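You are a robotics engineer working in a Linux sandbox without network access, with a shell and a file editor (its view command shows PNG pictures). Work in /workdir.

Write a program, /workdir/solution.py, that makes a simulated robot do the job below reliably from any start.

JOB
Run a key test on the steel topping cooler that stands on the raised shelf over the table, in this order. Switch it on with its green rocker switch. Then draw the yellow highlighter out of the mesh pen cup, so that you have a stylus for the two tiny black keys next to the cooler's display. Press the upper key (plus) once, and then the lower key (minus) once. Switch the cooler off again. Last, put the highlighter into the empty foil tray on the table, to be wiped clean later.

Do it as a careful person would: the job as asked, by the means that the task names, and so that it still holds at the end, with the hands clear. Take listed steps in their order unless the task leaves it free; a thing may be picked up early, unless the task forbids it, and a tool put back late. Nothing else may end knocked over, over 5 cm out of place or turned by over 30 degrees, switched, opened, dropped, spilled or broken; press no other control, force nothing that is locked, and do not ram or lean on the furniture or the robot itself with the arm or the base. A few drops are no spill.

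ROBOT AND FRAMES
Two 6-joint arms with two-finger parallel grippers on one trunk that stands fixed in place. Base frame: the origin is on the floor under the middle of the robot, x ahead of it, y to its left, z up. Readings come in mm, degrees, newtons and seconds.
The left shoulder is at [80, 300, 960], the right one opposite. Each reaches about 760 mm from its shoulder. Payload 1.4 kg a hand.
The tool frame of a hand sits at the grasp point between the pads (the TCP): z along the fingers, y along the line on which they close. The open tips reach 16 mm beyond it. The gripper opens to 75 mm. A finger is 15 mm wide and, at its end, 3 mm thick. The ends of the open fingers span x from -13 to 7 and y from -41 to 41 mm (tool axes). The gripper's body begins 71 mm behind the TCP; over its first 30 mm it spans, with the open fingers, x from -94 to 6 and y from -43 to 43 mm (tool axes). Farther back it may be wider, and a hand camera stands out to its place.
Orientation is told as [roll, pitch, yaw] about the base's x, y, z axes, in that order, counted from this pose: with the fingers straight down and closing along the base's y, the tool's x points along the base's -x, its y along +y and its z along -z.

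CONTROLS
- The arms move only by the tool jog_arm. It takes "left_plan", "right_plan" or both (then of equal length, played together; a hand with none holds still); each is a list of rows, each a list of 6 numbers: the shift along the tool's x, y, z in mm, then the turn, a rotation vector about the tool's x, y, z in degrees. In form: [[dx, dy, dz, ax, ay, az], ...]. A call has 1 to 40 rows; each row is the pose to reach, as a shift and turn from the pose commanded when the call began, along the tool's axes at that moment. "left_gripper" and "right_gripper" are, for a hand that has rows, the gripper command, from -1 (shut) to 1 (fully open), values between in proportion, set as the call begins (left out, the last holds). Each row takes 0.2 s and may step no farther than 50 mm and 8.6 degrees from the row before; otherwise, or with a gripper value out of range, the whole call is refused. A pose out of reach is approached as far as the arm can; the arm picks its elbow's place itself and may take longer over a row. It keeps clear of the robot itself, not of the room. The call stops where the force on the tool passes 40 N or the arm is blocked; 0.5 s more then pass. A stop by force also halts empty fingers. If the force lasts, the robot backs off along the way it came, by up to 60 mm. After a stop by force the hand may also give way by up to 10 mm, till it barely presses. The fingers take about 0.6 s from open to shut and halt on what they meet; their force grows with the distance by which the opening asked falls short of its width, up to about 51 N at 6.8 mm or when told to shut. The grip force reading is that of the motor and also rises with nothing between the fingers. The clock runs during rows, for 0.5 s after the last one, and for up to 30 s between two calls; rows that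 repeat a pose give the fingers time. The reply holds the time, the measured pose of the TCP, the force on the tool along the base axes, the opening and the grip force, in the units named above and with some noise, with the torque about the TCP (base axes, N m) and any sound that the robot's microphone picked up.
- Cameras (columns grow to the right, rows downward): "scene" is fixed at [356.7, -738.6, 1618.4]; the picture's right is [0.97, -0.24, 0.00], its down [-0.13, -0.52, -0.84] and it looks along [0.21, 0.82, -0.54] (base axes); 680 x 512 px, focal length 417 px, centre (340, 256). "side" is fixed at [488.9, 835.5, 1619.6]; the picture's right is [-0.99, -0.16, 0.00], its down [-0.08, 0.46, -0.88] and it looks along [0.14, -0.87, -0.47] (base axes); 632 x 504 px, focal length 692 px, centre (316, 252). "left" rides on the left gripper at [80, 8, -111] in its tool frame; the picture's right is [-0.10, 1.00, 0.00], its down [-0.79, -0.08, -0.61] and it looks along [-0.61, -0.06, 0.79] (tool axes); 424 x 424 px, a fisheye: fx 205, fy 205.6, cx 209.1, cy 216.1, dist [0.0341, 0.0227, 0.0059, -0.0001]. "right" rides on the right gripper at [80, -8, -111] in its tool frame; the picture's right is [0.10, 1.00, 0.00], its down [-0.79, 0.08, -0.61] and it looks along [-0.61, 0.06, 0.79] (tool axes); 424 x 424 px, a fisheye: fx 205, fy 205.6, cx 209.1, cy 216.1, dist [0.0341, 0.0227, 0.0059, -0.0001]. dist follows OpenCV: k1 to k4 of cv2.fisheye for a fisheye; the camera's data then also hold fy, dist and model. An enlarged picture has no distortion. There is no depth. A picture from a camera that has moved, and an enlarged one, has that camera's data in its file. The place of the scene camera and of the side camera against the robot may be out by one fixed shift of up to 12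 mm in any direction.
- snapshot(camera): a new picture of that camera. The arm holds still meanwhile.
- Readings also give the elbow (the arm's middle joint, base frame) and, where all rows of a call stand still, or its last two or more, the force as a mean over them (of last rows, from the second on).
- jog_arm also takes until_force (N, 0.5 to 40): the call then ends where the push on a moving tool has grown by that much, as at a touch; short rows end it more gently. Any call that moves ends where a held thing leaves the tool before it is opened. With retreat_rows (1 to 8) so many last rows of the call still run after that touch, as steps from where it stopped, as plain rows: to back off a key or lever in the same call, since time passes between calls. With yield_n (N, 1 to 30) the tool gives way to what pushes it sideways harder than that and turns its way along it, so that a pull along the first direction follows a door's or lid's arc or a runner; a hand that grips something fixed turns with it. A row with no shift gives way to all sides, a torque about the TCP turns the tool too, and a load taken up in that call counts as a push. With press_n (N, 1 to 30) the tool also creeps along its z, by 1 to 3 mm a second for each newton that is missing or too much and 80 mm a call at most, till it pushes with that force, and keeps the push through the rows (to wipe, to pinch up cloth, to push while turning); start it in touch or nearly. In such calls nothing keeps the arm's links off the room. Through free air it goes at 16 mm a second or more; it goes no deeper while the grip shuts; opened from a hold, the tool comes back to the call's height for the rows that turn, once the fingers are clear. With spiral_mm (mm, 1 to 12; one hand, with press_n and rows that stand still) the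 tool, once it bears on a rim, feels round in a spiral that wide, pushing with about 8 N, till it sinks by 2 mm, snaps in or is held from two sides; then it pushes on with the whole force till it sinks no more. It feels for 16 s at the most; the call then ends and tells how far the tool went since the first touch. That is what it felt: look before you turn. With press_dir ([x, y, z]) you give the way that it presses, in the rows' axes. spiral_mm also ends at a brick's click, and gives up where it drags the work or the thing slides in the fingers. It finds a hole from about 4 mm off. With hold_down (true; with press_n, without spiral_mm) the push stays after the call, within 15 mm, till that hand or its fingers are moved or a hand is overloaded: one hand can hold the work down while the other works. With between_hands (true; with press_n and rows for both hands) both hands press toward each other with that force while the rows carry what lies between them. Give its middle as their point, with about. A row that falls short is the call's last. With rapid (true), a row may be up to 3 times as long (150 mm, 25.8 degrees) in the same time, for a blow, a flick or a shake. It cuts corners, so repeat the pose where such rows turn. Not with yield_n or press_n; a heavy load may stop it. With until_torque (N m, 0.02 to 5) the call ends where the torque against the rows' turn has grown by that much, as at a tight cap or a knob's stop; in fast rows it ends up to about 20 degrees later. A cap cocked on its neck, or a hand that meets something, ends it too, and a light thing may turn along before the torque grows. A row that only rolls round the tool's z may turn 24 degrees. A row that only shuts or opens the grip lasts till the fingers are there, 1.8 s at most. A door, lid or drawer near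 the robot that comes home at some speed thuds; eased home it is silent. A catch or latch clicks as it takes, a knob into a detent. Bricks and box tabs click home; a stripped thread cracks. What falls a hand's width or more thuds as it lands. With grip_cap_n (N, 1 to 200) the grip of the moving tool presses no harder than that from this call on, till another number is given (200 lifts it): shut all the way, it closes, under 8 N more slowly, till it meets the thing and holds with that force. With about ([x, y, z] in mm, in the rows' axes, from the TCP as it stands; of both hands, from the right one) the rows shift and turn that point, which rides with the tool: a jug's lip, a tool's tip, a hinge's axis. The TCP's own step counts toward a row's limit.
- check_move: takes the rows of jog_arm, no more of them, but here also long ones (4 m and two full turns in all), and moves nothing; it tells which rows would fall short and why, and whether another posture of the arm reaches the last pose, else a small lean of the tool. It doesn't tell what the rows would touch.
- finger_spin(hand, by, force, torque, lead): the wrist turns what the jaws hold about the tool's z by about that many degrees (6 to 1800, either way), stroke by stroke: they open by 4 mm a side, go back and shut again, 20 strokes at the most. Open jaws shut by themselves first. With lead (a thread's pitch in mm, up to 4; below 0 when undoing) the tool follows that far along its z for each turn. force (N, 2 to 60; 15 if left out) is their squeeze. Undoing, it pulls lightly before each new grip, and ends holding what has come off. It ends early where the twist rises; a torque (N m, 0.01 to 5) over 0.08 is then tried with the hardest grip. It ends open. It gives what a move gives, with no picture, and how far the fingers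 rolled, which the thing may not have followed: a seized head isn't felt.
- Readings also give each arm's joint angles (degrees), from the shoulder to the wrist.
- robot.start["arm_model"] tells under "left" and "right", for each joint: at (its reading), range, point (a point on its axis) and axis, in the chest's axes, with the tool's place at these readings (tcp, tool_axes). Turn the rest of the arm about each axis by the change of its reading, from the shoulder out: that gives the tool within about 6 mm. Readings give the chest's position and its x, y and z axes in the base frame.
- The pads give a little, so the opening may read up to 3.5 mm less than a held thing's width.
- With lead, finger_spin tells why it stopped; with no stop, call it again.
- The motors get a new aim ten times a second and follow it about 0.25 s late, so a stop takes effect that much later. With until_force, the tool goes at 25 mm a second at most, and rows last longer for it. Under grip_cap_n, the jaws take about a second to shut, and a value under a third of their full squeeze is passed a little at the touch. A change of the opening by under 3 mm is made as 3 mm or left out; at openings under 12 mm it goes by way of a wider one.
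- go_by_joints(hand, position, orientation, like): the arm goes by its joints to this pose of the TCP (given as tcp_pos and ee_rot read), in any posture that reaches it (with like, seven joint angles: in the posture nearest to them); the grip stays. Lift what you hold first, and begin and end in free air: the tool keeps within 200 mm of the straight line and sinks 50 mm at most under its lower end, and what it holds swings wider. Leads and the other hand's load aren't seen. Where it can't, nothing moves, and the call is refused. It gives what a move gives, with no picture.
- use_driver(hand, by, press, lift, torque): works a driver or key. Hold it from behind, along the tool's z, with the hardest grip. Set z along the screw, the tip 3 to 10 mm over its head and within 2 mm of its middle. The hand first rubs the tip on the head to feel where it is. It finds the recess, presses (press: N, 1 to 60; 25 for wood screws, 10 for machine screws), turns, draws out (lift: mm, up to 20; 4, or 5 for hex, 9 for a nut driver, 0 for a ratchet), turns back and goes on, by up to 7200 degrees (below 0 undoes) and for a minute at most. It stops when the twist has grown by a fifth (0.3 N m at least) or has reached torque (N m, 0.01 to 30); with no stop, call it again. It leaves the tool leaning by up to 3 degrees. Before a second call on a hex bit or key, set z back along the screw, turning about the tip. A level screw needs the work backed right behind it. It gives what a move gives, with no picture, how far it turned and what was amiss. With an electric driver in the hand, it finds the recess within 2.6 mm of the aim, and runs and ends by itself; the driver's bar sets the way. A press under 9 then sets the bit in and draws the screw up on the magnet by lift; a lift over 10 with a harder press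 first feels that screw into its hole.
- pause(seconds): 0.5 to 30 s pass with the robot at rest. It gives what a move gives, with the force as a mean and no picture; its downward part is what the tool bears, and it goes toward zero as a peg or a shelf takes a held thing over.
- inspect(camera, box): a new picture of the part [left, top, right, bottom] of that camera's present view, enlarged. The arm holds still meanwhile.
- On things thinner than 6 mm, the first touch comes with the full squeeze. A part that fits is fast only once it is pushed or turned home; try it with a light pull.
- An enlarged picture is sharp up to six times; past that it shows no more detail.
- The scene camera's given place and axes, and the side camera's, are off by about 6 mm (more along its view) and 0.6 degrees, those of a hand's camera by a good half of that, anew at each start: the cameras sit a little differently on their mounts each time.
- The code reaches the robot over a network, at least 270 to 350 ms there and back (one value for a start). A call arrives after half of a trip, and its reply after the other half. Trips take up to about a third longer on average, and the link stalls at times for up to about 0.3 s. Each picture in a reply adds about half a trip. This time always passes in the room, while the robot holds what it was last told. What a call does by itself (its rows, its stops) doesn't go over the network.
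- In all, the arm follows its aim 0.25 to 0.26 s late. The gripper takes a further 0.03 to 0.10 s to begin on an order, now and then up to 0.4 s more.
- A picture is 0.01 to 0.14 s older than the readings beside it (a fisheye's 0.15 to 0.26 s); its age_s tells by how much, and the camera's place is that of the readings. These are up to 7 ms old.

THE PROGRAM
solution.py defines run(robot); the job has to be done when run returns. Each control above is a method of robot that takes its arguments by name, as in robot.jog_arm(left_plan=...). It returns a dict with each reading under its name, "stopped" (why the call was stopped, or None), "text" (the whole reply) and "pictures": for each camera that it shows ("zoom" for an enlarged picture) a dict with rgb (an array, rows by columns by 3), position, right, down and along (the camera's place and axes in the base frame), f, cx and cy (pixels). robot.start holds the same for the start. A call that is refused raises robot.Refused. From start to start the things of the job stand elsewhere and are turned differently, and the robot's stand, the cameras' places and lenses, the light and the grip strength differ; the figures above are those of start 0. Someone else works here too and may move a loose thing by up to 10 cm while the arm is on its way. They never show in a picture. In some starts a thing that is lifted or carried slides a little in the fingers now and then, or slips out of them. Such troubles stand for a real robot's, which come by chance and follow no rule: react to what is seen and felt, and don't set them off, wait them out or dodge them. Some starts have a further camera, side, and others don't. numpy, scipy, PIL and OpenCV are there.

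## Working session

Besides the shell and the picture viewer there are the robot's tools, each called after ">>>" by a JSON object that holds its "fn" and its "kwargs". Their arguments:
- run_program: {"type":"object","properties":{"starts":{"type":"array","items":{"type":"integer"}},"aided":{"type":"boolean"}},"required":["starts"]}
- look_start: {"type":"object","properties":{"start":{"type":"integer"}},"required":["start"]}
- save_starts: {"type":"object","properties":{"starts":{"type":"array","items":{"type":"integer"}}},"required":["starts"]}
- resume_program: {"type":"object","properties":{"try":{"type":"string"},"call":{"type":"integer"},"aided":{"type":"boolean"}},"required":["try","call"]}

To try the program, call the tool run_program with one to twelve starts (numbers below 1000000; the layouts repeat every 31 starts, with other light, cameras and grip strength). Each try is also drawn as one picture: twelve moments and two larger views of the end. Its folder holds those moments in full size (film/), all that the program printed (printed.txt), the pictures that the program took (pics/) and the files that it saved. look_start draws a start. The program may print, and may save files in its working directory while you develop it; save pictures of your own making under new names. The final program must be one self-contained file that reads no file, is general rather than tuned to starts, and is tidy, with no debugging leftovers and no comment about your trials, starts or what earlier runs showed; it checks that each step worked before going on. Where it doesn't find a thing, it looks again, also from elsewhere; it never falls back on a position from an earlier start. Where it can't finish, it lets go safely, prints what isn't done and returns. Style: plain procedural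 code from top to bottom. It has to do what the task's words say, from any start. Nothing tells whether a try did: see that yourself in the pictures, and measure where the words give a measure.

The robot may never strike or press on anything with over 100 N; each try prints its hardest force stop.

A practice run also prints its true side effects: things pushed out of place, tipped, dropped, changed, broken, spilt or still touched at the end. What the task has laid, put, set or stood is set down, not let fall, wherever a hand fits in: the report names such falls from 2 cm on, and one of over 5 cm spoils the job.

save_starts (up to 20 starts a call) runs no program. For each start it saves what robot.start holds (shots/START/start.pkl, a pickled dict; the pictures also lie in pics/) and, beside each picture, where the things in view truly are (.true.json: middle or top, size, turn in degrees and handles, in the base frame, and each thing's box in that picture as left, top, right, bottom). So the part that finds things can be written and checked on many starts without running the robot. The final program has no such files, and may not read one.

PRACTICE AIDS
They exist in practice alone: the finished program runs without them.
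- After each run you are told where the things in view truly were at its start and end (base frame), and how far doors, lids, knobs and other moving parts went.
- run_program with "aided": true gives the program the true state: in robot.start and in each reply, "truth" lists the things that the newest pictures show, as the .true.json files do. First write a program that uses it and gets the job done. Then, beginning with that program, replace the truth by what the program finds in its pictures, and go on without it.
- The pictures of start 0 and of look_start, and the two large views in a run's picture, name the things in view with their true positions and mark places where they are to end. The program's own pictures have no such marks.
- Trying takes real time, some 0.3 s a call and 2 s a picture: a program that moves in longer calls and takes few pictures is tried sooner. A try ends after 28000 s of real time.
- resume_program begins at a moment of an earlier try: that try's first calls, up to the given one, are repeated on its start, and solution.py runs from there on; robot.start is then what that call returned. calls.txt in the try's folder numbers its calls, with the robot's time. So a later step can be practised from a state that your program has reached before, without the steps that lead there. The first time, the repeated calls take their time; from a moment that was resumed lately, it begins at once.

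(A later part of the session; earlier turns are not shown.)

```bash
cd /workdir && cat src/a_geom.py src/b_cam.py src/c_arm.py
```

```text
import cv2
import numpy as np
from scipy import ndimage
from scipy.optimize import least_squares
from scipy.spatial.transform import Rotation

# ---------------------------------------------------------------- geometry (mm, degrees)

UP = np.array([0.0, 0.0, 1.0])
FINGERS_DOWN = np.diag([-1.0, 1.0, -1.0])


def unit(v):
    v = np.asarray(v, float)
    return v / (np.linalg.norm(v, axis=-1, keepdims=True) + 1e-12)


def length(v):
    return np.linalg.norm(v, axis=-1)


def turn(vector):
    return Rotation.from_rotvec(np.radians(vector)).as_matrix()


def turn_of(R):
    return np.degrees(Rotation.from_matrix(R).as_rotvec())


def pose(R, p):
    R, p = np.asarray(R, float), np.asarray(p, float)
    T = np.zeros(np.broadcast_shapes(R.shape[:-2], p.shape[:-1]) + (4, 4))
    T[..., :3, :3], T[..., :3, 3], T[..., 3, 3] = R, p, 1
    return T


def shift(p):
    return pose(np.eye(3), p)


def step(d):
    """The pose of a shift d[:3] and a turn d[3:]."""
    d = np.asarray(d, float)
    return pose(turn(d[..., 3:]), d[..., :3])


def step_of(T):
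    return np.concatenate([T[..., :3, 3], turn_of(T[..., :3, :3])], -1)


def inv(T):
    return np.linalg.inv(T)


def carry(T, points):
    """Points of a frame, told in its parent; T may be a stack of poses."""
    points = np.asarray(points, float)
    moved = np.atleast_2d(points) @ np.swapaxes(T[..., :3, :3], -1, -2) + T[..., None, :3, 3]
    return moved if points.ndim > 1 else moved[..., 0, :]


def axes(z, y):
    """The orientation with this z axis and a y axis as near to y as can be."""
    z = unit(z)
    x = unit(np.cross(y, z))
    return np.stack([x, np.cross(z, x), z], -1)


def grid(*ranges):
    return np.stack(np.meshgrid(*ranges, indexing="ij"), -1).reshape(-1, len(ranges)).astype(float)


def angle(a, b):
    return np.degrees(np.arccos(np.clip(np.sum(unit(a) * unit(b), -1), -1, 1)))


def box_distance(points, half):
    """How far points lie outside a box round the origin (below 0: inside)."""
    beyond = np.abs(points) - half
    return length(np.maximum(beyond, 0)) + np.minimum(beyond.max(-1), 0)


# ---------------------------------------------------------------- pictures

def camera_pose(picture):
    R = np.c_[picture["right"], picture["down"], picture["along"]]
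    return pose(Rotation.from_matrix(R).as_matrix(), picture["position"])


def fisheye_radius(picture, theta):
    k = picture["dist"]
    return theta * np.polyval([k[3], k[2], k[1], k[0], 1], theta ** 2)


def pixels(picture, points):
    """Where points of the camera's frame show (column, row)."""
    xy, z = points[..., :2], points[..., 2:]
    if picture.get("model") == "fisheye":
        r = length(xy)[..., None] + 1e-9
        xy = xy / r * fisheye_radius(picture, np.arctan2(r, z))
    else:
        xy = xy / np.maximum(z, 1e-3)
    return xy * [picture["f"], picture.get("fy", picture["f"])] + [picture["cx"] - 0.5, picture["cy"] - 0.5]


def rays(picture, uv):
    """Unit directions, in the camera's frame, of these pixels."""
    xy = (np.asarray(uv, float) + 0.5 - [picture["cx"], picture["cy"]]) / [picture["f"], picture.get("fy", picture["f"])]
    r = length(xy)[..., None] + 1e-9
    if picture.get("model") == "fisheye":
        table = np.linspace(0, 1.6, 400)
        theta = np.interp(r, fisheye_radius(picture, table), table)
    else:
        theta = np.arctan(r)
    return np.concatenate([xy / r * np.sin(theta), np.cos(theta)], -1)


def room_rays(picture, uv):
    return rays(picture, uv) @ picture["pose"][:3, :3].T


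def inside(picture, uv, margin=2):
    rows, columns = picture["rgb"].shape[:2]
    return np.all((uv >= margin) & (uv <= [columns - 1 - margin, rows - 1 - margin]), -1)


def sample(image, uv):
    return ndimage.map_coordinates(image, [uv[..., 1], uv[..., 0]], order=1, mode="nearest")


def colours(picture, blur=0.7):
    return cv2.GaussianBlur(picture["rgb"].astype(np.float32), (0, 0), blur)


def brightness(picture, blur=0.7):
    return colours(picture, blur).mean(2)


def blobs(mask, least):
    """The connected patches of a mask as arrays of pixels, the largest first."""
    count, labels, stats, _ = cv2.connectedComponentsWithStats(mask.astype(np.uint8))
    order = sorted(range(1, count), key=lambda i: -stats[i, cv2.CC_STAT_AREA])
    return [np.argwhere(labels == i)[:, ::-1] for i in order[:12] if stats[i, cv2.CC_STAT_AREA] >= least]


def outline(picture, T, parts, spacing=3.0, trim=0.0):
    """Points on the silhouettes of convex parts, their outward normals in the picture and their part numbers."""
    points, ahead, owner = [], [], []
    for number, part in enumerate(parts):
        seen = carry(T, part)
        flat = seen @ axes(seen.mean(0), [0.01, 1, 0])
        hull = cv2.convexHull((1000 * flat[:, :2] / flat[:, 2:]).astype(np.float32), returnPoints=False).ravel()
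        ring = np.r_[hull, hull[0]]
        sides = length(np.diff(pixels(picture, seen[ring]), axis=0)) + 1e-9
        ends = np.r_[0, np.cumsum(sides)]
        at = np.arange(spacing / 2, ends[-1], max(spacing, ends[-1] / 400))
        side = np.searchsorted(ends, at) - 1
        keep = np.minimum(at - ends[side], ends[side + 1] - at) >= trim
        at, side = at[keep], side[keep]
        first, last = part[ring[side]], part[ring[side + 1]]
        points.append(first + (last - first) * ((at - ends[side]) / sides[side])[:, None])
        ahead.append(unit(last - first))
        owner.append(np.full(len(at), number))
    points, ahead = np.concatenate(points), np.concatenate(ahead)
    tangent = unit(pixels(picture, carry(T, points + 0.05 * ahead)) - pixels(picture, carry(T, points)))
    return points, tangent[:, ::-1] * [1, -1], np.concatenate(owner)


def find_edges(image, uv, normals, reach):
    """Along each normal, the place where the image rises most steeply, and that rise."""
    offsets = np.arange(-reach - 1, reach + 1.01, 0.5)
    profile = sample(image, uv[:, None] + offsets[:, None] * normals[:, None])
    rise = ndimage.gaussian_filter1d(profile, 1.2, axis=1, order=1, mode="nearest") * 2
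    best = 1 + np.argmax((rise * (1 - 0.3 * np.abs(offsets) / (reach + 1)))[:, 1:-1], 1)
    before, peak, after = (rise[np.arange(len(uv)), best + k] for k in (-1, 0, 1))
    fine = np.clip(0.5 * (before - after) / np.minimum(before - 2 * peak + after, -1e-6), -1, 1)
    return uv + (offsets[best] + 0.5 * fine)[:, None] * normals, np.where(np.abs(offsets[best]) <= reach, peak, 0)


# ---------------------------------------------------------------- the arms' kinematics

JOINTS = [0, 1, 3, 4, 5, 6]
FINGERS_AHEAD = turn([0, -90, 0]) @ FINGERS_DOWN
AHEAD, LEFT = np.eye(3)[:2]


def arm_geometry(start, hand):
    """The links as complex numbers (outward, up) in the arm's plane at zero joint angles."""
    model, chest = start["arm_model"][hand], np.array(start["chest position"])
    q = np.array(model["at"])[JOINTS]
    point, axis = np.array(model["point"])[JOINTS] + chest, unit(np.array(model["axis"])[JOINTS])
    R = np.array(model["tool_axes"]).T
    wrist = point[5] + axis[5] * ((point[4] - point[5]) @ axis[5])
    outward = np.cross(axis[1], UP)
    links = np.diff([point[0], point[1], point[2], point[3], wrist], axis=0) @ (outward + 1j * UP)
    links = links * np.exp(1j * np.radians(np.r_[0, np.cumsum(q[1:4])]))
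    swing_axis = turn(axis[1] * (q[1:4].sum() - 90)) @ UP
    signs = np.sign([axis[0] @ UP, 1, 1, 1, axis[4] @ swing_axis, axis[5] @ R[:, 2]])
    limits = np.array(model["range"], float)[JOINTS]
    limits[2, 0] = np.degrees(np.angle(links[2] / links[1]))
    return dict(foot=point[0], links=links, signs=signs, limits=limits, tcp=R.T @ (model["tcp"] + chest - wrist))


def skeleton(arm, q):
    """Shoulder, elbow and the two wrist points."""
    yaw = np.radians(q[..., 0] * arm["signs"][0])[..., None]
    pitch = np.concatenate([np.zeros_like(yaw), np.cumsum(q[..., 1:4], -1)], -1)
    plane = np.cumsum(arm["links"] * np.exp(-1j * np.radians(pitch)), -1)
    return arm["foot"] + np.stack([plane.real * np.cos(yaw), plane.real * np.sin(yaw), plane.imag], -1)


def forward(arm, q):
    q = np.asarray(q, float)
    a = (q - [0, 0, 0, 0, 90, 0]) * arm["signs"]
    R = (turn(a[..., :1] * UP) @ turn((a[..., 1:4].sum(-1, keepdims=True) - 90) * LEFT)
         @ turn(a[..., 4:5] * UP) @ turn(a[..., 5:] * AHEAD) @ FINGERS_AHEAD)
    return pose(R, skeleton(arm, q)[..., 3, :] + R @ arm["tcp"])


def inverse(arm, T):
    """Joint angles for a pose, and the degrees to spare at the nearest joint limit (below 0: out of reach)."""
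    R = T[..., :3, :3]
    wrist = T[..., :3, 3] - R @ arm["tcp"] - arm["foot"]
    yaw = np.degrees(np.arctan2(wrist[..., 1], wrist[..., 0]))
    M = turn(-yaw[..., None] * UP) @ R @ FINGERS_AHEAD.T
    pitch = np.degrees(np.arctan2(-M[..., 2, 0], M[..., 0, 0])) + 90
    swing = np.degrees(np.arcsin(np.clip(M[..., 1, 0], -1, 1)))
    roll = np.degrees(np.arctan2(-M[..., 1, 2], M[..., 1, 1]))
    shoulder, upper, fore, short = arm["links"]
    span = length(wrist[..., :2]) + 1j * wrist[..., 2] - shoulder - short * np.exp(-1j * np.radians(pitch))
    bend = np.arccos(np.clip((abs(span) ** 2 - abs(upper) ** 2 - abs(fore) ** 2) / (2 * abs(upper * fore)), -1, 1))
    elbow = bend + np.angle(fore / upper)
    lift = np.degrees(np.angle((upper + fore * np.exp(-1j * elbow)) / span))
    elbow = np.degrees(elbow)
    q = np.stack([yaw, lift, elbow, pitch - lift - elbow, swing, roll], -1) * arm["signs"] + [0, 0, 0, 0, 90, 0]
    spare = np.minimum(q - arm["limits"][:, 0], arm["limits"][:, 1] - q).min(-1)
    return q, spare - np.maximum(abs(span) - abs(upper) - abs(fore), 0)
```

```bash
cd /workdir && cat src/d_fit.py src/d_pen.py src/d_tray.py
```

```text
def fit_outline(picture, image, T, parts, sigma, reaches, keep=None, trim=0.0):
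    """Lay a model's outline on the edges where the image rises outward.

    sigma is the doubt about the given pose (shift and turn in the model's frame), reaches the search widths in mm.
    Gives the pose, the share of the outline that met an edge, and the pose's information matrix.
    """
    prior = T
    scale = picture["f"] / length(carry(T, np.concatenate(parts).mean(0)))
    coarse = max(1.0, scale / 2)
    for reach in reaches:
        points, normals, _ = outline(picture, T, parts, 2.5 * coarse, trim * coarse)
        uv = pixels(picture, carry(T, points))
        used = inside(picture, uv, 4) & (keep(points, uv) if keep else True)
        if used.sum() < 12:
            return T, 0.0, np.zeros((6, 6))
        edges, rise = find_edges(image, uv[used], normals[used], np.ceil(2 * reach * max(scale, 1)) / 2)
        clear = rise > max(0.3 * np.percentile(rise, 75), 1e-3)
        points, normals, edges = points[used][clear], normals[used][clear], edges[clear]

        def misses(d):
            return np.sum((pixels(picture, carry(T @ step(d), points)) - edges) * normals, -1) / coarse

        for _ in range(5):
            miss = misses(np.zeros(6))
            slope = (misses(1e-3 * np.eye(6)) - miss).T / 1e-3
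            weight = 1 / (1 + (miss / (0.4 * max(reach, 1))) ** 2)
            information = slope.T @ (slope * weight[:, None])
            pull = step_of(inv(prior) @ T) / np.square(sigma)
            T = T @ step(-np.linalg.solve(information + np.diag(1 / np.square(sigma)), slope.T @ (miss * weight) + pull))
    return T, np.sum(np.abs(misses(np.zeros(6))) < 0.8) / used.sum(), information


def pattern_match(picture, image, poses, dark, light):
    """For each pose, how well the image correlates with a pattern of dark and light points."""
    pattern = np.r_[np.zeros(len(dark)), np.ones(len(light))]
    scores = []
    for chunk in np.array_split(poses, 1 + len(poses) // 3000):
        uv = pixels(picture, carry(chunk, np.r_[dark, light]))
        seen, values = inside(picture, uv), sample(image, uv)
        mean = (values * seen).sum(1, keepdims=True) / (seen.sum(1, keepdims=True) + 1e-6)
        scores.append(unit((values - mean) * seen) @ unit(pattern - pattern.mean()))
    return np.concatenate(scores)


# ---------------------------------------------------------------- the cooler's panel
# Its frame lies in the rocker's middle: x into the cooler, y to the left, z up.

TABLE_Z = 850.0
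SHELF_Z = 1108.0
ROCKER_Z = 1250.0
ROCKER_ON = np.array([-4.6, 0.0, 9.5])
ROCKER_OFF = np.array([-4.6, 0.0, -9.5])
PLUS_KEY = np.array([-4.0, -29.5, -39.3])
MINUS_KEY = np.array([-4.0, -29.5, -58.3])
VENTS = grid([7.6], -80.8 - 14 * np.arange(9), 28.9 - 26 * np.arange(5))
VENT = grid([0], [-2.93, 2.93], [-8.42, 8.42])
FRAMES = [grid([4.3, 7.6], [-47.7, 56.7], [-67.4, -30.7]), grid([5.7, 7.6], [-13.9, 13.9], [-16.4, 16.4])]
PANEL_DARK = np.r_[VENTS, grid([4], np.linspace(-43, 52, 12), [-63, -35]), grid([4], [-43, -15, 52], [-55, -49, -43])]
PANEL_LIGHT = np.r_[VENTS + [0, 7, 0], VENTS[:5] + [0, 14, 0], VENTS[::2] + [0, 0, 13],
                    grid([7.6], np.linspace(-43, 52, 8), [-74, -24]), grid([7.6], [-55, 62], [-62, -49, -36])]


def search_panel(picture, camera):
    """The panel's pose in the camera's frame, sought round every green spot; None if it isn't there."""
    rgb = colours(picture)
    green = (rgb[..., 1] - rgb[..., 0] > 0.15 * (rgb[..., 1] + rgb[..., 0] + 20)) & (rgb[..., 1] > rgb[..., 2] + 4)
    gray = brightness(picture)
    for blob in blobs(green, 8):
        ray = rays(picture, blob.mean(0))
        way = camera[:3, :3] @ ray
        depths = np.geomspace(130, 1100, 130)
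        depths = depths[np.abs(camera[2, 3] + depths * way[2] - ROCKER_Z) < 30 + 0.12 * depths]
        depths = depths[np.abs(np.log(np.sqrt(len(blob)) * depths / picture["f"] / 20)) < 0.6]
        if not len(depths):
            continue
        facing = np.degrees(np.arctan2(way[1], way[0]))
        trials = grid(depths, facing + np.arange(-66, 67, 6), [-4, 0, 4], np.arange(-8, 9, 2))
        R = turn(trials[:, 1:2] * UP) @ turn(trials[:, 2:3] * LEFT) @ turn(trials[:, 3:] * AHEAD)
        poses = pose(camera[:3, :3].T @ R, trials[:, :1] * ray)
        scores = pattern_match(picture, gray, poses, PANEL_DARK, PANEL_LIGHT)
        if scores.max() > 0.55:
            return poses[np.argmax(scores)]
    return None


def fit_panel(picture, guess, doubt, covers):
    """The panel's pose in the camera's frame, up to doubt mm from a guess, with its information; or None.

    covers are balls (centres in the camera's frame, and radii) that hide a part of it.
    """
    def shown(points):
        return (angle(carry(guess, points)[:, None], covers[0]) > np.degrees(covers[1] / length(covers[0]))).all(1)

    gray = brightness(picture)
    span = np.linspace(-doubt, doubt, 2 * int(doubt / 2.5) + 1)
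    poses = shift(grid(span, span, [-doubt / 2, 0, doubt / 2]) @ axes(guess[:3, 3], LEFT).T) @ guess
    scores = pattern_match(picture, gray, poses, PANEL_DARK[shown(PANEL_DARK)], PANEL_LIGHT[shown(PANEL_LIGHT)])
    parts = FRAMES + list(VENTS[shown(VENTS), None] + VENT)
    T, share, information = fit_outline(picture, gray, poses[scores.argmax()], parts, [20, 20, 20, 3, 3, 3], (4, 3, 2, 1.2), trim=1)
    return (T, information) if share > 0.4 else None


# ---------------------------------------------------------------- the fingers, as their camera sees them

FINGERTIP = np.array([6.3, 0.0, 15.6])
FINGER = FINGERTIP + [[0, 0, 0], [0, 1.4, 0], [-10, 0, 0], [-10, 1.4, 0], [-18, 0, -8], [2, 0, -25], [2, 6, -25]]


def fit_fingers(picture, tool, opening):
    """Where the point midway between the fingertips lies in the camera's frame; None if they don't stand out."""
    parts = [(FINGER + [0, opening / 2, 0]) * [1, side, 1] for side in (-1, 1)]
    gray = np.log(brightness(picture) + 30)

    def near_tip(points, uv=None):
        return (points - FINGERTIP) @ [0.85, 0, 0.52] > -10.5

    points, normals, _ = outline(picture, tool, parts, 1.5)
    points, normals = points[near_tip(points)], normals[near_tip(points)]
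    poses = shift(grid(np.arange(-11, 11.1, 0.7), np.arange(-11, 11.1, 0.7), np.arange(-14, 15, 2))) @ tool
    uv = pixels(picture, carry(poses, points))
    width = 1.2 * picture["f"] / 205
    contrast = np.minimum(sample(gray, uv + width * normals) - sample(gray, uv - width * normals), 0.4).mean(1)
    T, share, _ = fit_outline(picture, brightness(picture), poses[np.argmax(contrast)], parts,
                              [8, 8, 8, 0.01, 0.01, 0.01], (1, 0.7), near_tip)
    return carry(T, FINGERTIP) if share > 0.68 else None


# ---------------------------------------------------------------- the highlighter in pictures
# Its frame lies in its middle: x across its width, y across its thickness, z along it.

PEN_HALF = np.array([12.0, 7.0, 59.0])
PEN_ROUNDING = 4.0
CORNERS = grid([-1, 1], [-1, 1], [-1, 1])


def yellowness(picture):
    """How much yellow each pixel holds, and where it is the highlighter's kind."""
    red, green, blue = np.moveaxis(colours(picture, 0.9), 2, 0)
    yellow = np.minimum(2 * green - red - blue, red - blue)
    return yellow, yellow > 0.2 * (green + blue + 40)


def yellow_patches(picture, bridge):
    """The pixels of each yellow patch, the largest first; gaps of up to bridge pixels don't part a patch."""
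    mask = yellowness(picture)[1]
    joined = cv2.dilate(mask.astype(np.uint8), np.ones((int(bridge) + 1,) * 2, np.uint8))
    patches = [blob[mask[blob[:, 1], blob[:, 0]]] for blob in blobs(joined, 1)]
    return [patch for patch in patches if len(patch) > 4 + bridge ** 2 / 2]


def graze(picture, patch):
    """A view of a patch: the eye, and the rays from it along the patch's outline."""
    hull = cv2.convexHull((patch[:, None] + CORNERS[::2, :2] / 2).reshape(-1, 2).astype(np.float32))[:, 0]
    ring = np.r_[hull, hull[:1]] @ [1, 1j]
    along = np.r_[0, np.cumsum(np.abs(np.diff(ring)))]
    ring = np.interp(np.linspace(0, along[-1], 100, endpoint=False), along, ring)
    tangent = np.roll(ring, -1) - np.roll(ring, 1)
    uv, rise = find_edges(-yellowness(picture)[0], np.c_[ring.real, ring.imag], unit(np.c_[tangent.imag, -tangent.real]), 3)
    clear = inside(picture, uv) & (rise > 0.15 * np.percentile(rise, 80))
    return (picture["pose"][:3, 3], room_rays(picture, uv[clear])) if clear.sum() > 30 else None


def passing(pen, eye, ways):
    """By how many mm each ray from the eye passes the highlighter (below 0: cuts it)."""
    eye, ways = carry(inv(pen), eye), ways @ pen[:3, :3]
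    depth = np.full(len(ways), length(eye))
    for span in (60, 8):
        depths = depth[:, None] + np.linspace(-span, span, 17)
        gap = box_distance(eye + depths[..., None] * ways[:, None], PEN_HALF - PEN_ROUNDING)
        depth = depths[np.arange(len(ways)), gap.argmin(1)]
    return gap.min(1) - PEN_ROUNDING


def overhang(pen, eye, ways):
    """By how many mm the highlighter stands out beyond a view's outline, in directions all round."""
    frame = axes(ways.mean(0), ways[0])
    around = turn(np.arange(0, 360, 12)[:, None] * UP)[:, :2, 0].T
    seen, corners = ways @ frame, (carry(pen, CORNERS * (PEN_HALF - PEN_ROUNDING)) - eye) @ frame
    return (corners[..., :2] @ around + PEN_ROUNDING - corners[..., 2:] * (seen[:, :2] @ around / seen[:, 2:]).max(0)).max(-2)


def fit_pen(views, guess, sigma):
    """The pose that fits the views, the last one best; the fit's cost; and the share of the worst view that fits."""
    def gaps(x, measure):
        slips = np.r_[x[6:], 0, 0, 0].reshape(-1, 3)
        return [measure(guess @ step(x[:6]), eye + slip, ways) / (0.2 + length(eye - guess[:3, 3]) / 1000)
                for (eye, ways), slip in zip(views, slips)]

    def misses(x, measure, soft, weight):
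        gap = np.concatenate(gaps(x, measure))
        return np.r_[weight * soft * np.sign(gap) * np.sqrt(np.log1p(np.square(gap / soft))), x / doubt]

    doubt = np.r_[sigma, np.full(3 * len(views) - 3, 2.0)]
    x = np.zeros(len(doubt))
    for stage in ((overhang, 10, 0.2), (passing, 5, 0.5), (passing, 1.5, 0.5)):
        result = least_squares(misses, x, x_scale=np.minimum(doubt, 3), ftol=1e-3, max_nfev=25, args=stage)
        x = result.x
    return guess @ step(x[:6]), result.cost, min(np.mean(np.abs(gap) < 2.5) for gap in gaps(x, passing))


def search_pen(views):
    """The highlighter's pose, whether it leans in its cup or lies on the table or the shelf; None if nothing fits."""
    yaws = turn(np.arange(0, 360, 10)[:, None] * UP)
    rests = [(TABLE_Z + 64, turn(17 * LEFT)), (TABLE_Z + 54, turn(35 * AHEAD)), (TABLE_Z + 28, turn(68 * AHEAD)),
             (TABLE_Z + 7, turn(90 * AHEAD)), (TABLE_Z + 12, turn(90 * LEFT)), (SHELF_Z + 7, turn(90 * AHEAD))]
    guesses = []
    for z, R in rests:
        middle = np.mean([eye + ways.mean(0) * abs((z - eye[2]) / ways[:, 2].mean()) for eye, ways in views], 0)
        poses = pose(yaws[:, None] @ R, middle + grid(np.arange(-18, 19, 6), np.arange(-18, 19, 6), [0])).reshape(-1, 4, 4)
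        misses = sum(np.abs(overhang(poses, *view)).mean(1) for view in views)
        guesses.append((misses.min(), poses[misses.argmin()]))
    doubt = 10 if len(views) > 1 else 5
    fits = [fit_pen(views, T, [doubt] * 6) for _, T in sorted(guesses, key=lambda guess: guess[0])[:3]]
    pen, _, share = min(fits, key=lambda fit: fit[1])
    return pen if share > 0.55 else None


# ---------------------------------------------------------------- the tray in pictures
# Its frame lies in the middle of its floor, x along it.

TRAY_RIM = np.array([99.0, 64.0, 42.0])
TRAY_FLOOR = np.array([80.0, 45.0])


def search_tray(picture, frame, spread):
    """The tray's pose, up to spread (x, y) from a frame on the table, and how plainly its rim shows (0 to 1)."""
    cell = 1.5
    half = int((length(spread) + 125) / cell)
    size = 2 * half + 1
    cells = grid([0], np.arange(-half, half + 1), np.arange(-half, half + 1))[:, ::-1] * cell
    uv = pixels(picture, carry(inv(picture["pose"]) @ frame, cells + TRAY_RIM * UP)).reshape(size, size, 2)
    top = cv2.remap(np.log(colours(picture) + 30), uv.astype(np.float32), None, cv2.INTER_CUBIC)
    down, across = np.gradient(cv2.GaussianBlur(top, (0, 0), 0.6), axis=(0, 1))
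    doubled = ndimage.gaussian_filter(((across + 1j * down) ** 2).mean(2), 1.0) * inside(picture, uv, 4)
    strength, heading = np.abs(doubled) / (np.abs(doubled) + 0.012 ** 2), np.angle(doubled)
    allowed = (box_distance(cells[:, :2], spread) < 0).reshape(size, size).astype(np.float32)
    best = (frame, 0.0)
    for yaw in np.arange(-90, 90, 1.5):
        level = cv2.getRotationMatrix2D((half, half), yaw, 1)
        agree = np.cos(heading - np.float32(np.radians(2 * yaw)))
        score = cv2.warpAffine(allowed, level, (size, size))
        for axis, sign in ((0, 1), (1, -1)):
            edges = cv2.warpAffine(strength * cv2.pow(np.maximum(sign * agree, 0), 6), level, (size, size))
            side = ndimage.uniform_filter1d(edges, int(2 * (TRAY_RIM[1 - axis] - 16) / cell), axis)
            side = ndimage.maximum_filter1d(side, 3, 1 - axis).clip(0)
            away = round(TRAY_RIM[axis] / cell)
            score = score * np.roll(side, away, 1 - axis) * np.roll(side, -away, 1 - axis)
        if score.max() ** 0.25 > best[1]:
            best = (frame @ pose(turn(yaw * UP), [0, 0, 0]) @ shift(cells[score.argmax()]), score.max() ** 0.25)
    return best
```

```bash
cd /workdir && cat src/e_move.py src/f_panel.py
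```

```text
# ---------------------------------------------------------------- the robot's state and its calibration

HANDS = ("left", "right")
FRICTION_BAND = np.array([0.22, 0.65, 0.5, 0.45, 0.3, 0.2])
STIFFNESS = np.array([80.0, 80, 80, 10, 10, 10])


class Stuck(Exception):
    """A step could not be done."""


class Stopped(Stuck):
    """A move was cut short."""


def new_rig(robot):
    rig = dict(robot=robot, reading=robot.start, panel=None, cup=None, tray=None, pen=None, holder=None, grasp=None,
               sights=[], heard="", random=np.random.default_rng(0))
    for hand in HANDS:
        rig[hand] = arm_geometry(robot.start, hand)
        mount = inv(read_tool(rig, hand)) @ camera_pose(robot.start["pictures"][hand])
        rig[hand].update(mount=mount, offsets=np.zeros(6), mount_error=np.zeros(6), foot_error=np.zeros(3),
                         command=None, fingertips=[], lag=np.outer([-1, 1], FRICTION_BAND))
    return rig


def other(hand):
    return HANDS[hand == "left"]


def nearer_hand(rig, frame):
    return min(HANDS, key=lambda hand: length(frame[:3, 3] - rig[hand]["foot"]))


def read_tool(rig, hand):
    R = Rotation.from_euler("xyz", rig["reading"][hand + "_ee_rot"], degrees=True).as_matrix()
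    return pose(R @ FINGERS_DOWN, rig["reading"][hand + "_tcp_pos"])


def opening(rig, hand):
    return rig["reading"][hand + "_grip_width"]


def jacobian(arm, q, point=(0, 0, 0)):
    """mm that a point of the tool moves for a degree of each joint."""
    places = np.stack([carry(forward(arm, q + nudge), point) for nudge in 0.01 * np.eye(7, 6)], -1)
    return (places[..., :6] - places[..., 6:]) / 0.01


def joints(rig, hand):
    """The true joint angles: the readings, sharpened by the read tool position, plus the calibrated offsets."""
    arm = rig[hand]
    q = np.array(rig["reading"][hand + "_joint angles"], float)[JOINTS]
    J = jacobian(arm, q)
    miss = read_tool(rig, hand)[:3, 3] + arm["foot_error"] - forward(arm, q)[:3, 3]
    return q + J.T @ np.linalg.solve(J @ J.T + 4 * np.eye(3), miss) + arm["offsets"]


def tool_pose(rig, hand):
    return forward(rig[hand], joints(rig, hand))


def mount(rig, hand):
    return rig[hand]["mount"] @ step(rig[hand]["mount_error"])


def listen(rig, reply):
    rig["heard"] += " ".join(line for line in reply["text"].splitlines() if line.startswith("heard"))
    return reply


def photograph(rig, camera, around=None, margin=8):
    """A picture, enlarged round these points of the room if given; its "pose" is the camera's best known pose."""
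    lens = rig["robot"].start["pictures"][camera]
    place = tool_pose(rig, camera) @ mount(rig, camera) if camera in HANDS else camera_pose(lens)
    if around is None:
        picture = listen(rig, rig["robot"].snapshot(camera=camera))["pictures"][camera]
    else:
        uv = pixels(lens, carry(inv(place), around))
        size = np.array(lens["rgb"].shape[1::-1])
        half = np.clip(np.ptp(uv, axis=0).max() / 2 + margin, 30, 120)
        middle = np.clip((uv.min(0) + uv.max(0)) / 2, half, size - half)
        box = [int(v) for v in np.r_[middle - half, middle + half]]
        picture = listen(rig, rig["robot"].inspect(camera=camera, box=box))["pictures"]["zoom"]
    return dict(picture, pose=place)


def calibrate(rig):
    """Fit each arm's joint offsets, camera mount and foot, and the panel's place, to all that has been seen of them."""
    def unpack(x):
        return dict(left=np.split(x[:15], [6, 12]), right=np.split(x[15:30], [6, 12])), pose(turn(x[33] * UP), x[30:33])

    def misses(x):
        errors, panel = unpack(x)
        out = [[(panel[2, 3] - ROCKER_Z) / 2], x[:30] / np.tile([0.8, 1, 1, 2.5, 2.5, 3, 3, 3, 5, 0.3, 0.3, 0.3, 6, 6, 4], 2)]
        for hand in HANDS:
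            if rig[hand]["fingertips"]:
                seen = np.median(rig[hand]["fingertips"], 0)
                out.append((carry(rig[hand]["mount"] @ step(errors[hand][1]), seen) - FINGERTIP) / 0.2)
        for hand, q, seen, weight in rig["sights"]:
            arm, (offsets, mount_error, foot_error) = rig[hand], errors[hand]
            camera = shift(foot_error - arm["foot_error"]) @ forward(arm, q + offsets) @ arm["mount"] @ step(mount_error)
            out.append(weight @ step_of(inv(camera @ seen) @ panel))
        return np.concatenate(out)

    parts = ("offsets", "mount_error", "foot_error")
    x = np.concatenate([rig[hand][part] for hand in HANDS for part in parts] + [step_of(rig["panel"])[[0, 1, 2, 5]]])
    errors, rig["panel"] = unpack(least_squares(misses, x, loss="soft_l1", f_scale=2.5).x)
    for hand in HANDS:
        rig[hand].update(zip(parts, errors[hand]), foot=rig[hand]["foot"] - rig[hand]["foot_error"] + errors[hand][2])


# ---------------------------------------------------------------- keeping clear

HAND_BALLS = np.array([[-19, -20, -92, 26], [-19, 20, -92, 26], [-69, -20, -92, 26], [-69, 20, -92, 26],
                       [-44, 0, -125, 36], [-44, 0, -166, 46], [10, 0, -125, 14], [45, 0, -120, 14], [82, 0, -116, 24]])
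FINGER_BALLS = np.array([[0, 1, 11, 5], [3, 2, 2, 6], [-8, 2, 4, 6], [-17, 2, -4, 6], [1, 5, -12, 9], [-14, 5, -15, 9],
                         [-28, 5, -19, 9], [-3, 10, -32, 13], [-26, 10, -35, 13], [-48, 9, -41, 13],
                         [-8, 14, -55, 18], [-40, 14, -58, 18], [-74, 12, -56, 17]])
FURNITURE = [([-4, -208, -142], [420, 1100, 330]), ([-64, -205, -185], [420, 1100, -126]),
             ([-64, -200, -400], [-20, -150, -142]), ([-314, -2500, -445], [450, 1500, -400]),
             ([-65, -1090, -400], [420, -685, -280]), ([110, -1090, -400], [420, -685, 0])]
STAND = [([-130, -390, 0], [130, 390, 895]), ([-90, -70, 0], [70, 70, 1800])]
ABOVE_THINGS = TABLE_Z + 128


def balls(rig, hand, q, width=None):
    """Balls (centres and radii) that cover the arm, the hand and what it holds."""
    arm = rig[hand]
    half = (opening(rig, hand) if width is None else width) / 2
    own = [HAND_BALLS] + [(FINGER_BALLS + [0, half, 0, 0]) * [1, side, 1, 1] for side in (-1, 1)]
    if rig["holder"] == hand:
        own.append(np.c_[carry(rig["grasp"], grid([-5, 5], [0], np.linspace(-52, 52, 8))), np.full(16, 7)])
    own = np.concatenate(own)
    bones = skeleton(arm, q)
    along = np.array([[0.5, 0.5, 0, 0], [0, 1, 0, 0], [0, 0.75, 0.25, 0], [0, 0.5, 0.5, 0], [0, 0.25, 0.75, 0], [0, 0, 1, 0]])
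    short = unit(bones[..., 3, :] - bones[..., 2, :])
    motor = bones[..., 3, :] + 55 * np.cross(short, unit(np.cross(UP, bones[..., 0, :] - arm["foot"])))
    centres = np.concatenate([along @ bones, motor[..., None, :], carry(forward(arm, q), own[:, :3])], -2)
    return centres, np.r_[np.full(7, 42), own[:, 3]]


def gaps(rig, hand, q, width=None, beside=None, high=False):
    """For each ball of an arm in these postures, the gap to the room and to the other arm (in the postures beside).

    With high, all the space in which loose things may stand on the table counts as taken.
    The fingertips and the highlighter, which are meant to touch things, are given 10 mm of grace.
    """
    centres, radii = balls(rig, hand, q, width)
    others, sizes = balls(rig, other(hand), joints(rig, other(hand)) if beside is None else beside,
                          None if beside is None else width)
    found = [(length(centres[..., None, :] - others[..., None, :, :]) - sizes).min(-1)]
    boxes = [(np.eye(4), box) for box in STAND] + [(rig["panel"], box) for box in FURNITURE]
    for frame, box in boxes + [(rig["pen"], [-PEN_HALF, PEN_HALF])]:
        if frame is not None:
            found.append(box_distance(carry(inv(frame), centres) - np.mean(box, 0), np.ptp(box, axis=0) / 2))
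    for frame, half, rounding, height in ((rig["cup"], [0, 0], 41, 98), (rig["tray"], TRAY_RIM[:2] - 22, 18, 42)):
        if frame is not None:
            local = carry(inv(frame), centres)
            found.append(np.hypot(box_distance(local[..., :2], half) - rounding, np.maximum(local[..., 2] - height, 0)) - 3)
    if high:
        found.append(centres[..., 2] - ABOVE_THINGS)
    return np.min(found, 0) - radii + 10 * (radii < 10)


def cheapest(cost, allowed):
    """The number of the cheapest choice of finite cost that passes a test (of many numbers at once), or None."""
    order = np.argsort(cost)[:min(np.isfinite(cost).sum(), 15000)]
    for first in range(0, len(order), 200):
        part = order[first:first + 200]
        passed = part[allowed(part)]
        if len(passed):
            return passed[0]
    return None


def strain(spare):
    """The cost of a posture with so many degrees to spare."""
    return np.where(spare > 5, 40 / np.maximum(spare, 1), np.inf)


def best_pose(rig, hand, poses, cost, room, **options):
    """The number of the cheapest pose that the arm can take with so much room, or None."""
    q, spare = inverse(rig[hand], poses)
    return cheapest(cost + strain(spare), lambda part: gaps(rig, hand, q[part], **options).min(-1) > room)


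def route(rig, hand, goal):
    """Postures that lead to the goal with room to spare, by way of one more if the straight way is tight."""
    start = joints(rig, hand)
    wanted = {high: np.minimum(gaps(rig, hand, np.array([start, goal]), high=high).min(0) - 4, 35) for high in (True, False)}

    def clear(*way):
        points = np.concatenate([np.linspace(a, b, 25) for a, b in zip(way, way[1:])])
        return all((gaps(rig, hand, points, high=high) >= least).all() for high, least in wanted.items())

    if clear(start, goal):
        return [goal]
    vias = (start + (goal - start) * rig["random"].random((500, 1))
            + rig["random"].normal(size=(500, 6)) * [15, 22, 22, 25, 15, 15])
    vias = np.clip(vias, rig[hand]["limits"][:, 0] + 8, rig[hand]["limits"][:, 1] - 8)
    for via in vias[np.argsort(length(vias - start) + length(vias - goal))]:
        if clear(start, via) and clear(via, goal):
            return [via, goal]
    raise Stuck("the arm has no clear way")


# ---------------------------------------------------------------- moving

def jog(rig, hand, rows, width=None, **options):
    if width is not None:
        options[hand + "_gripper"] = float(np.clip(width / 37.5 - 1, -1, 1))
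    options[hand + "_plan"] = np.asarray(rows, float).tolist()
    rig["reading"] = listen(rig, rig["robot"].jog_arm(**options))
    return rig["reading"]


def set_fingers(rig, hand, width, grip_cap_n=200):
    return jog(rig, hand, np.zeros((3, 6)), width, grip_cap_n=grip_cap_n)


def check_hold(rig):
    if rig["holder"] and opening(rig, rig["holder"]) < 8:
        rig["holder"] = None
        raise Stuck("the highlighter slipped out of the fingers")


def anchor(rig, hand):
    """Command the pose where the hand is, so that the commanded pose, which rows count from, is known."""
    arm = rig[hand]
    arm["command"] = joints(rig, hand) - arm["offsets"]
    try:
        rig["reading"] = rig["robot"].go_by_joints(
            hand=hand, position=rig["reading"][hand + "_tcp_pos"], orientation=rig["reading"][hand + "_ee_rot"],
            like=rig["reading"][hand + "_joint angles"])
    except rig["robot"].Refused:
        pass


def command(rig, hand, aims, pace=35.0):
    """Lead the motors' aim through these joint angles, at up to pace mm a row."""
    arm = rig[hand]
    way = [arm["command"]]
    for aim in aims:
        aim = np.clip(aim - arm["offsets"], arm["limits"][:, 0] + 1, arm["limits"][:, 1] - 1)
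        fine = np.linspace(way[-1], aim, 41)
        moves = step_of(inv(forward(arm, fine[:-1])) @ forward(arm, fine[1:]))
        count = int(40 * max(length(moves[:, :3]).max() / pace, length(moves[:, 3:]).max() / 7,
                             np.abs(aim - way[-1]).max() / 360)) + 1
        way += list(np.linspace(way[-1], aim, count + 1)[1:])
    way.append(way[-1])
    for first in range(1, len(way), 40):
        part = np.array(way[first:first + 40])
        reply = jog(rig, hand, step_of(inv(forward(arm, arm["command"])) @ forward(arm, part)))
        arm["command"] = part[-1]
        if reply["stopped"] or "out of reach" in reply["text"]:
            anchor(rig, hand)
            check_hold(rig)
            raise Stopped("the arm was stopped")
        check_hold(rig)


def spring(rig, hand):
    """How far each joint's aim is ahead of the joint."""
    return rig[hand]["command"] + rig[hand]["offsets"] - joints(rig, hand)


def friction_lead(arm, turns, lead):
    """How far each joint's aim has to be ahead for these turns; a joint that stands still keeps the lead that it has."""
    return np.where(np.abs(turns) < 0.03, lead, np.choose(turns > 0, arm["lag"]))


def follow(rig, hand, postures, pace=35.0, learn=True):
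    """Move through postures, and learn from where the joints stop how far friction holds them back."""
    way, aims, lead = [joints(rig, hand)] + list(postures), [], spring(rig, hand)
    for before, after in zip(way, way[1:]):
        had, lead = lead, friction_lead(rig[hand], after - before, lead)
        aims += [before + lead, after + lead] if np.abs(lead - had).max() > 0.3 else [after + lead]
    command(rig, hand, aims, pace)
    for lag, sign in zip(rig[hand]["lag"], (-1, 1)):
        moved = learn & (sign * (way[-1] - way[-2]) >= 0.03)
        lag += 0.6 * moved * (sign * np.clip(sign * spring(rig, hand), -FRICTION_BAND, 3 * FRICTION_BAND) - lag)


def travel(rig, hand, goal):
    """Go to a posture or a pose through free air."""
    follow(rig, hand, route(rig, hand, goal if np.ndim(goal) == 1 else inverse(rig[hand], goal)[0]))


def straight(rig, hand, start, end, pace):
    """Postures along the straight way between two poses."""
    move = step_of(inv(start) @ end)
    count = int(max(length(move[:3]) / pace, length(move[3:]) / 5)) + 1
    return inverse(rig[hand], start @ step(np.linspace(0 * move, move, count + 1)[1:]))[0]


def glide(rig, hand, T, pace=10.0, learn=True):
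    """Move the tool to a pose in a straight line, at pace mm a row."""
    follow(rig, hand, straight(rig, hand, tool_pose(rig, hand), T, pace), learn=learn)


def aim_camera(rig, hand, target, distance, bearing=0.0):
    """Take a hand to where its camera looks down on a place, from so many degrees aside if it can. False if it can't."""
    toward = target - rig[hand]["foot"]
    yaw, pitch, back = grid(np.arange(-48, 49, 8), np.arange(10, 91, 8), distance + np.arange(0, 400, 15)).T
    R = turn((yaw + np.degrees(np.arctan2(toward[1], toward[0])))[:, None] * UP) @ turn(pitch[:, None] * LEFT) @ FINGERS_AHEAD
    poses = pose(R, target) @ shift(back[:, None] * [0.1, 0, -1] - mount(rig, hand)[:3, 3])
    best = best_pose(rig, hand, poses, back / 40 + np.abs(yaw - bearing) / 10 + np.abs(pitch - 66) / 12, 30, high=True)
    if best is not None:
        travel(rig, hand, poses[best])
    return best is not None


def viewpoints(rig):
    """Cameras that overlook the table: the fixed ones, then the hands' cameras, taken to one place after another."""
    yield from (camera for camera in rig["robot"].start["pictures"] if camera not in HANDS)
    for y in (-400, -50, -650, 250):
        target = carry(rig["panel"], [-150, y, -400])
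        for hand in sorted(HANDS, key=lambda hand: length(target - rig[hand]["foot"])):
            if aim_camera(rig, hand, target, 380):
                yield hand
                travel(rig, hand, lookout(rig, hand))


# ---------------------------------------------------------------- finding the cooler

def lookout(rig, hand, bearing=0.0):
    """A drawn-in posture with the camera facing the room."""
    return np.array([bearing * rig[hand]["signs"][0], -35, 118, 17, 90, 0])


def withdraw(rig, hand):
    if np.abs(joints(rig, hand) - lookout(rig, hand)).max() > 8:
        travel(rig, hand, lookout(rig, hand))


def raise_hands(rig):
    for hand in HANDS:
        anchor(rig, hand)
    for hand in HANDS:
        T = tool_pose(rig, hand)
        if T[2, 3] < ABOVE_THINGS:
            glide(rig, hand, pose(turn([0, -25, 0]) @ T[:3, :3], T[:3, 3] + [-10, 0, 170]), 25)
        withdraw(rig, hand)


def sight_panel(rig, hand, doubt=8.0, learn=True):
    """Measure the panel with a hand's camera. Gives the tool's pose as the panel tells it, or None."""
    picture = photograph(rig, hand)
    guess = inv(picture["pose"]) @ rig["panel"]
    if doubt > 20:
        guess, doubt = search_panel(picture, picture["pose"]), 8.0
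        if guess is None:
            return None
    if opening(rig, hand) > 60:
        tips = fit_fingers(picture, inv(rig[hand]["mount"]), opening(rig, hand))
        rig[hand]["fingertips"] += [] if tips is None else [tips]
    if length(guess[:3, 3]) > 330:
        picture = photograph(rig, hand, carry(picture["pose"] @ guess, np.r_[PANEL_LIGHT, VENTS - 9]))
    centres, radii = balls(rig, hand, joints(rig, hand))
    centres = carry(inv(picture["pose"]), centres)
    found = fit_panel(picture, guess, doubt, (centres, radii * (length(centres) > 90)))
    if found is None:
        return None
    seen, information = found
    if learn:
        spread = 4 * np.linalg.inv(information + 1e-4 * np.eye(6)) + np.diag(np.square([1, 1, 1, 0.25, 0.25, 0.25]))
        weight = np.linalg.cholesky(np.linalg.inv(spread)).T
        rig["sights"].append((hand, joints(rig, hand) - rig[hand]["offsets"], seen, weight))
        calibrate(rig)
    return rig["panel"] @ inv(mount(rig, hand) @ seen)


def find_panel(rig):
    for hand, bearing in (("left", 0), ("right", 0), ("left", 45), ("right", -45), ("left", -35), ("right", 35),
                          ("left", 20), ("right", -20), ("left", 75), ("right", -75)):
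        travel(rig, hand, lookout(rig, hand, bearing))
        picture = photograph(rig, hand)
        seen = search_panel(picture, picture["pose"])
        if seen is not None:
            rig["panel"] = picture["pose"] @ seen
            if sight_panel(rig, hand, 15) is not None:
                return
            rig["panel"] = None
    raise Stuck("the cooler's panel was not found")


def learn_arm(rig, hand):
    """Look at the panel from several postures, which tells the arm's true joint angles and its camera's place."""
    middle = carry(rig["panel"], [0, -50, -30])
    toward = unit((middle - rig[hand]["foot"]) * [1, 1, 0])
    distance = length((middle - rig[hand]["foot"])[:2])
    seen = 0
    for back, height, pitch, swing, roll in ((230, 0, 20, 0, 0), (180, -110, 5, -20, -60), (150, 10, -10, 0, -90),
                                             (170, -20, -5, 20, 70), (140, -30, -12, 0, 0)):
        R = turn(swing * UP) @ axes(toward, np.cross(UP, toward)) @ turn([0, pitch, 0]) @ turn([0, 0, roll])
        backs = back + np.arange(0, 700, 10.0)
        reach = np.minimum(distance, 760) - backs
        places = np.c_[rig[hand]["foot"][:2] + reach[:, None] * toward[:2], np.full(len(backs), middle[2] + height)]
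        best = best_pose(rig, hand, pose(R, places), np.where(reach > 300, backs, np.inf), 45, high=True)
        if best is not None:
            travel(rig, hand, pose(R, places[best]))
            seen += sight_panel(rig, hand, 40 if seen < 2 else 15) is not None
    return seen >= 2
```

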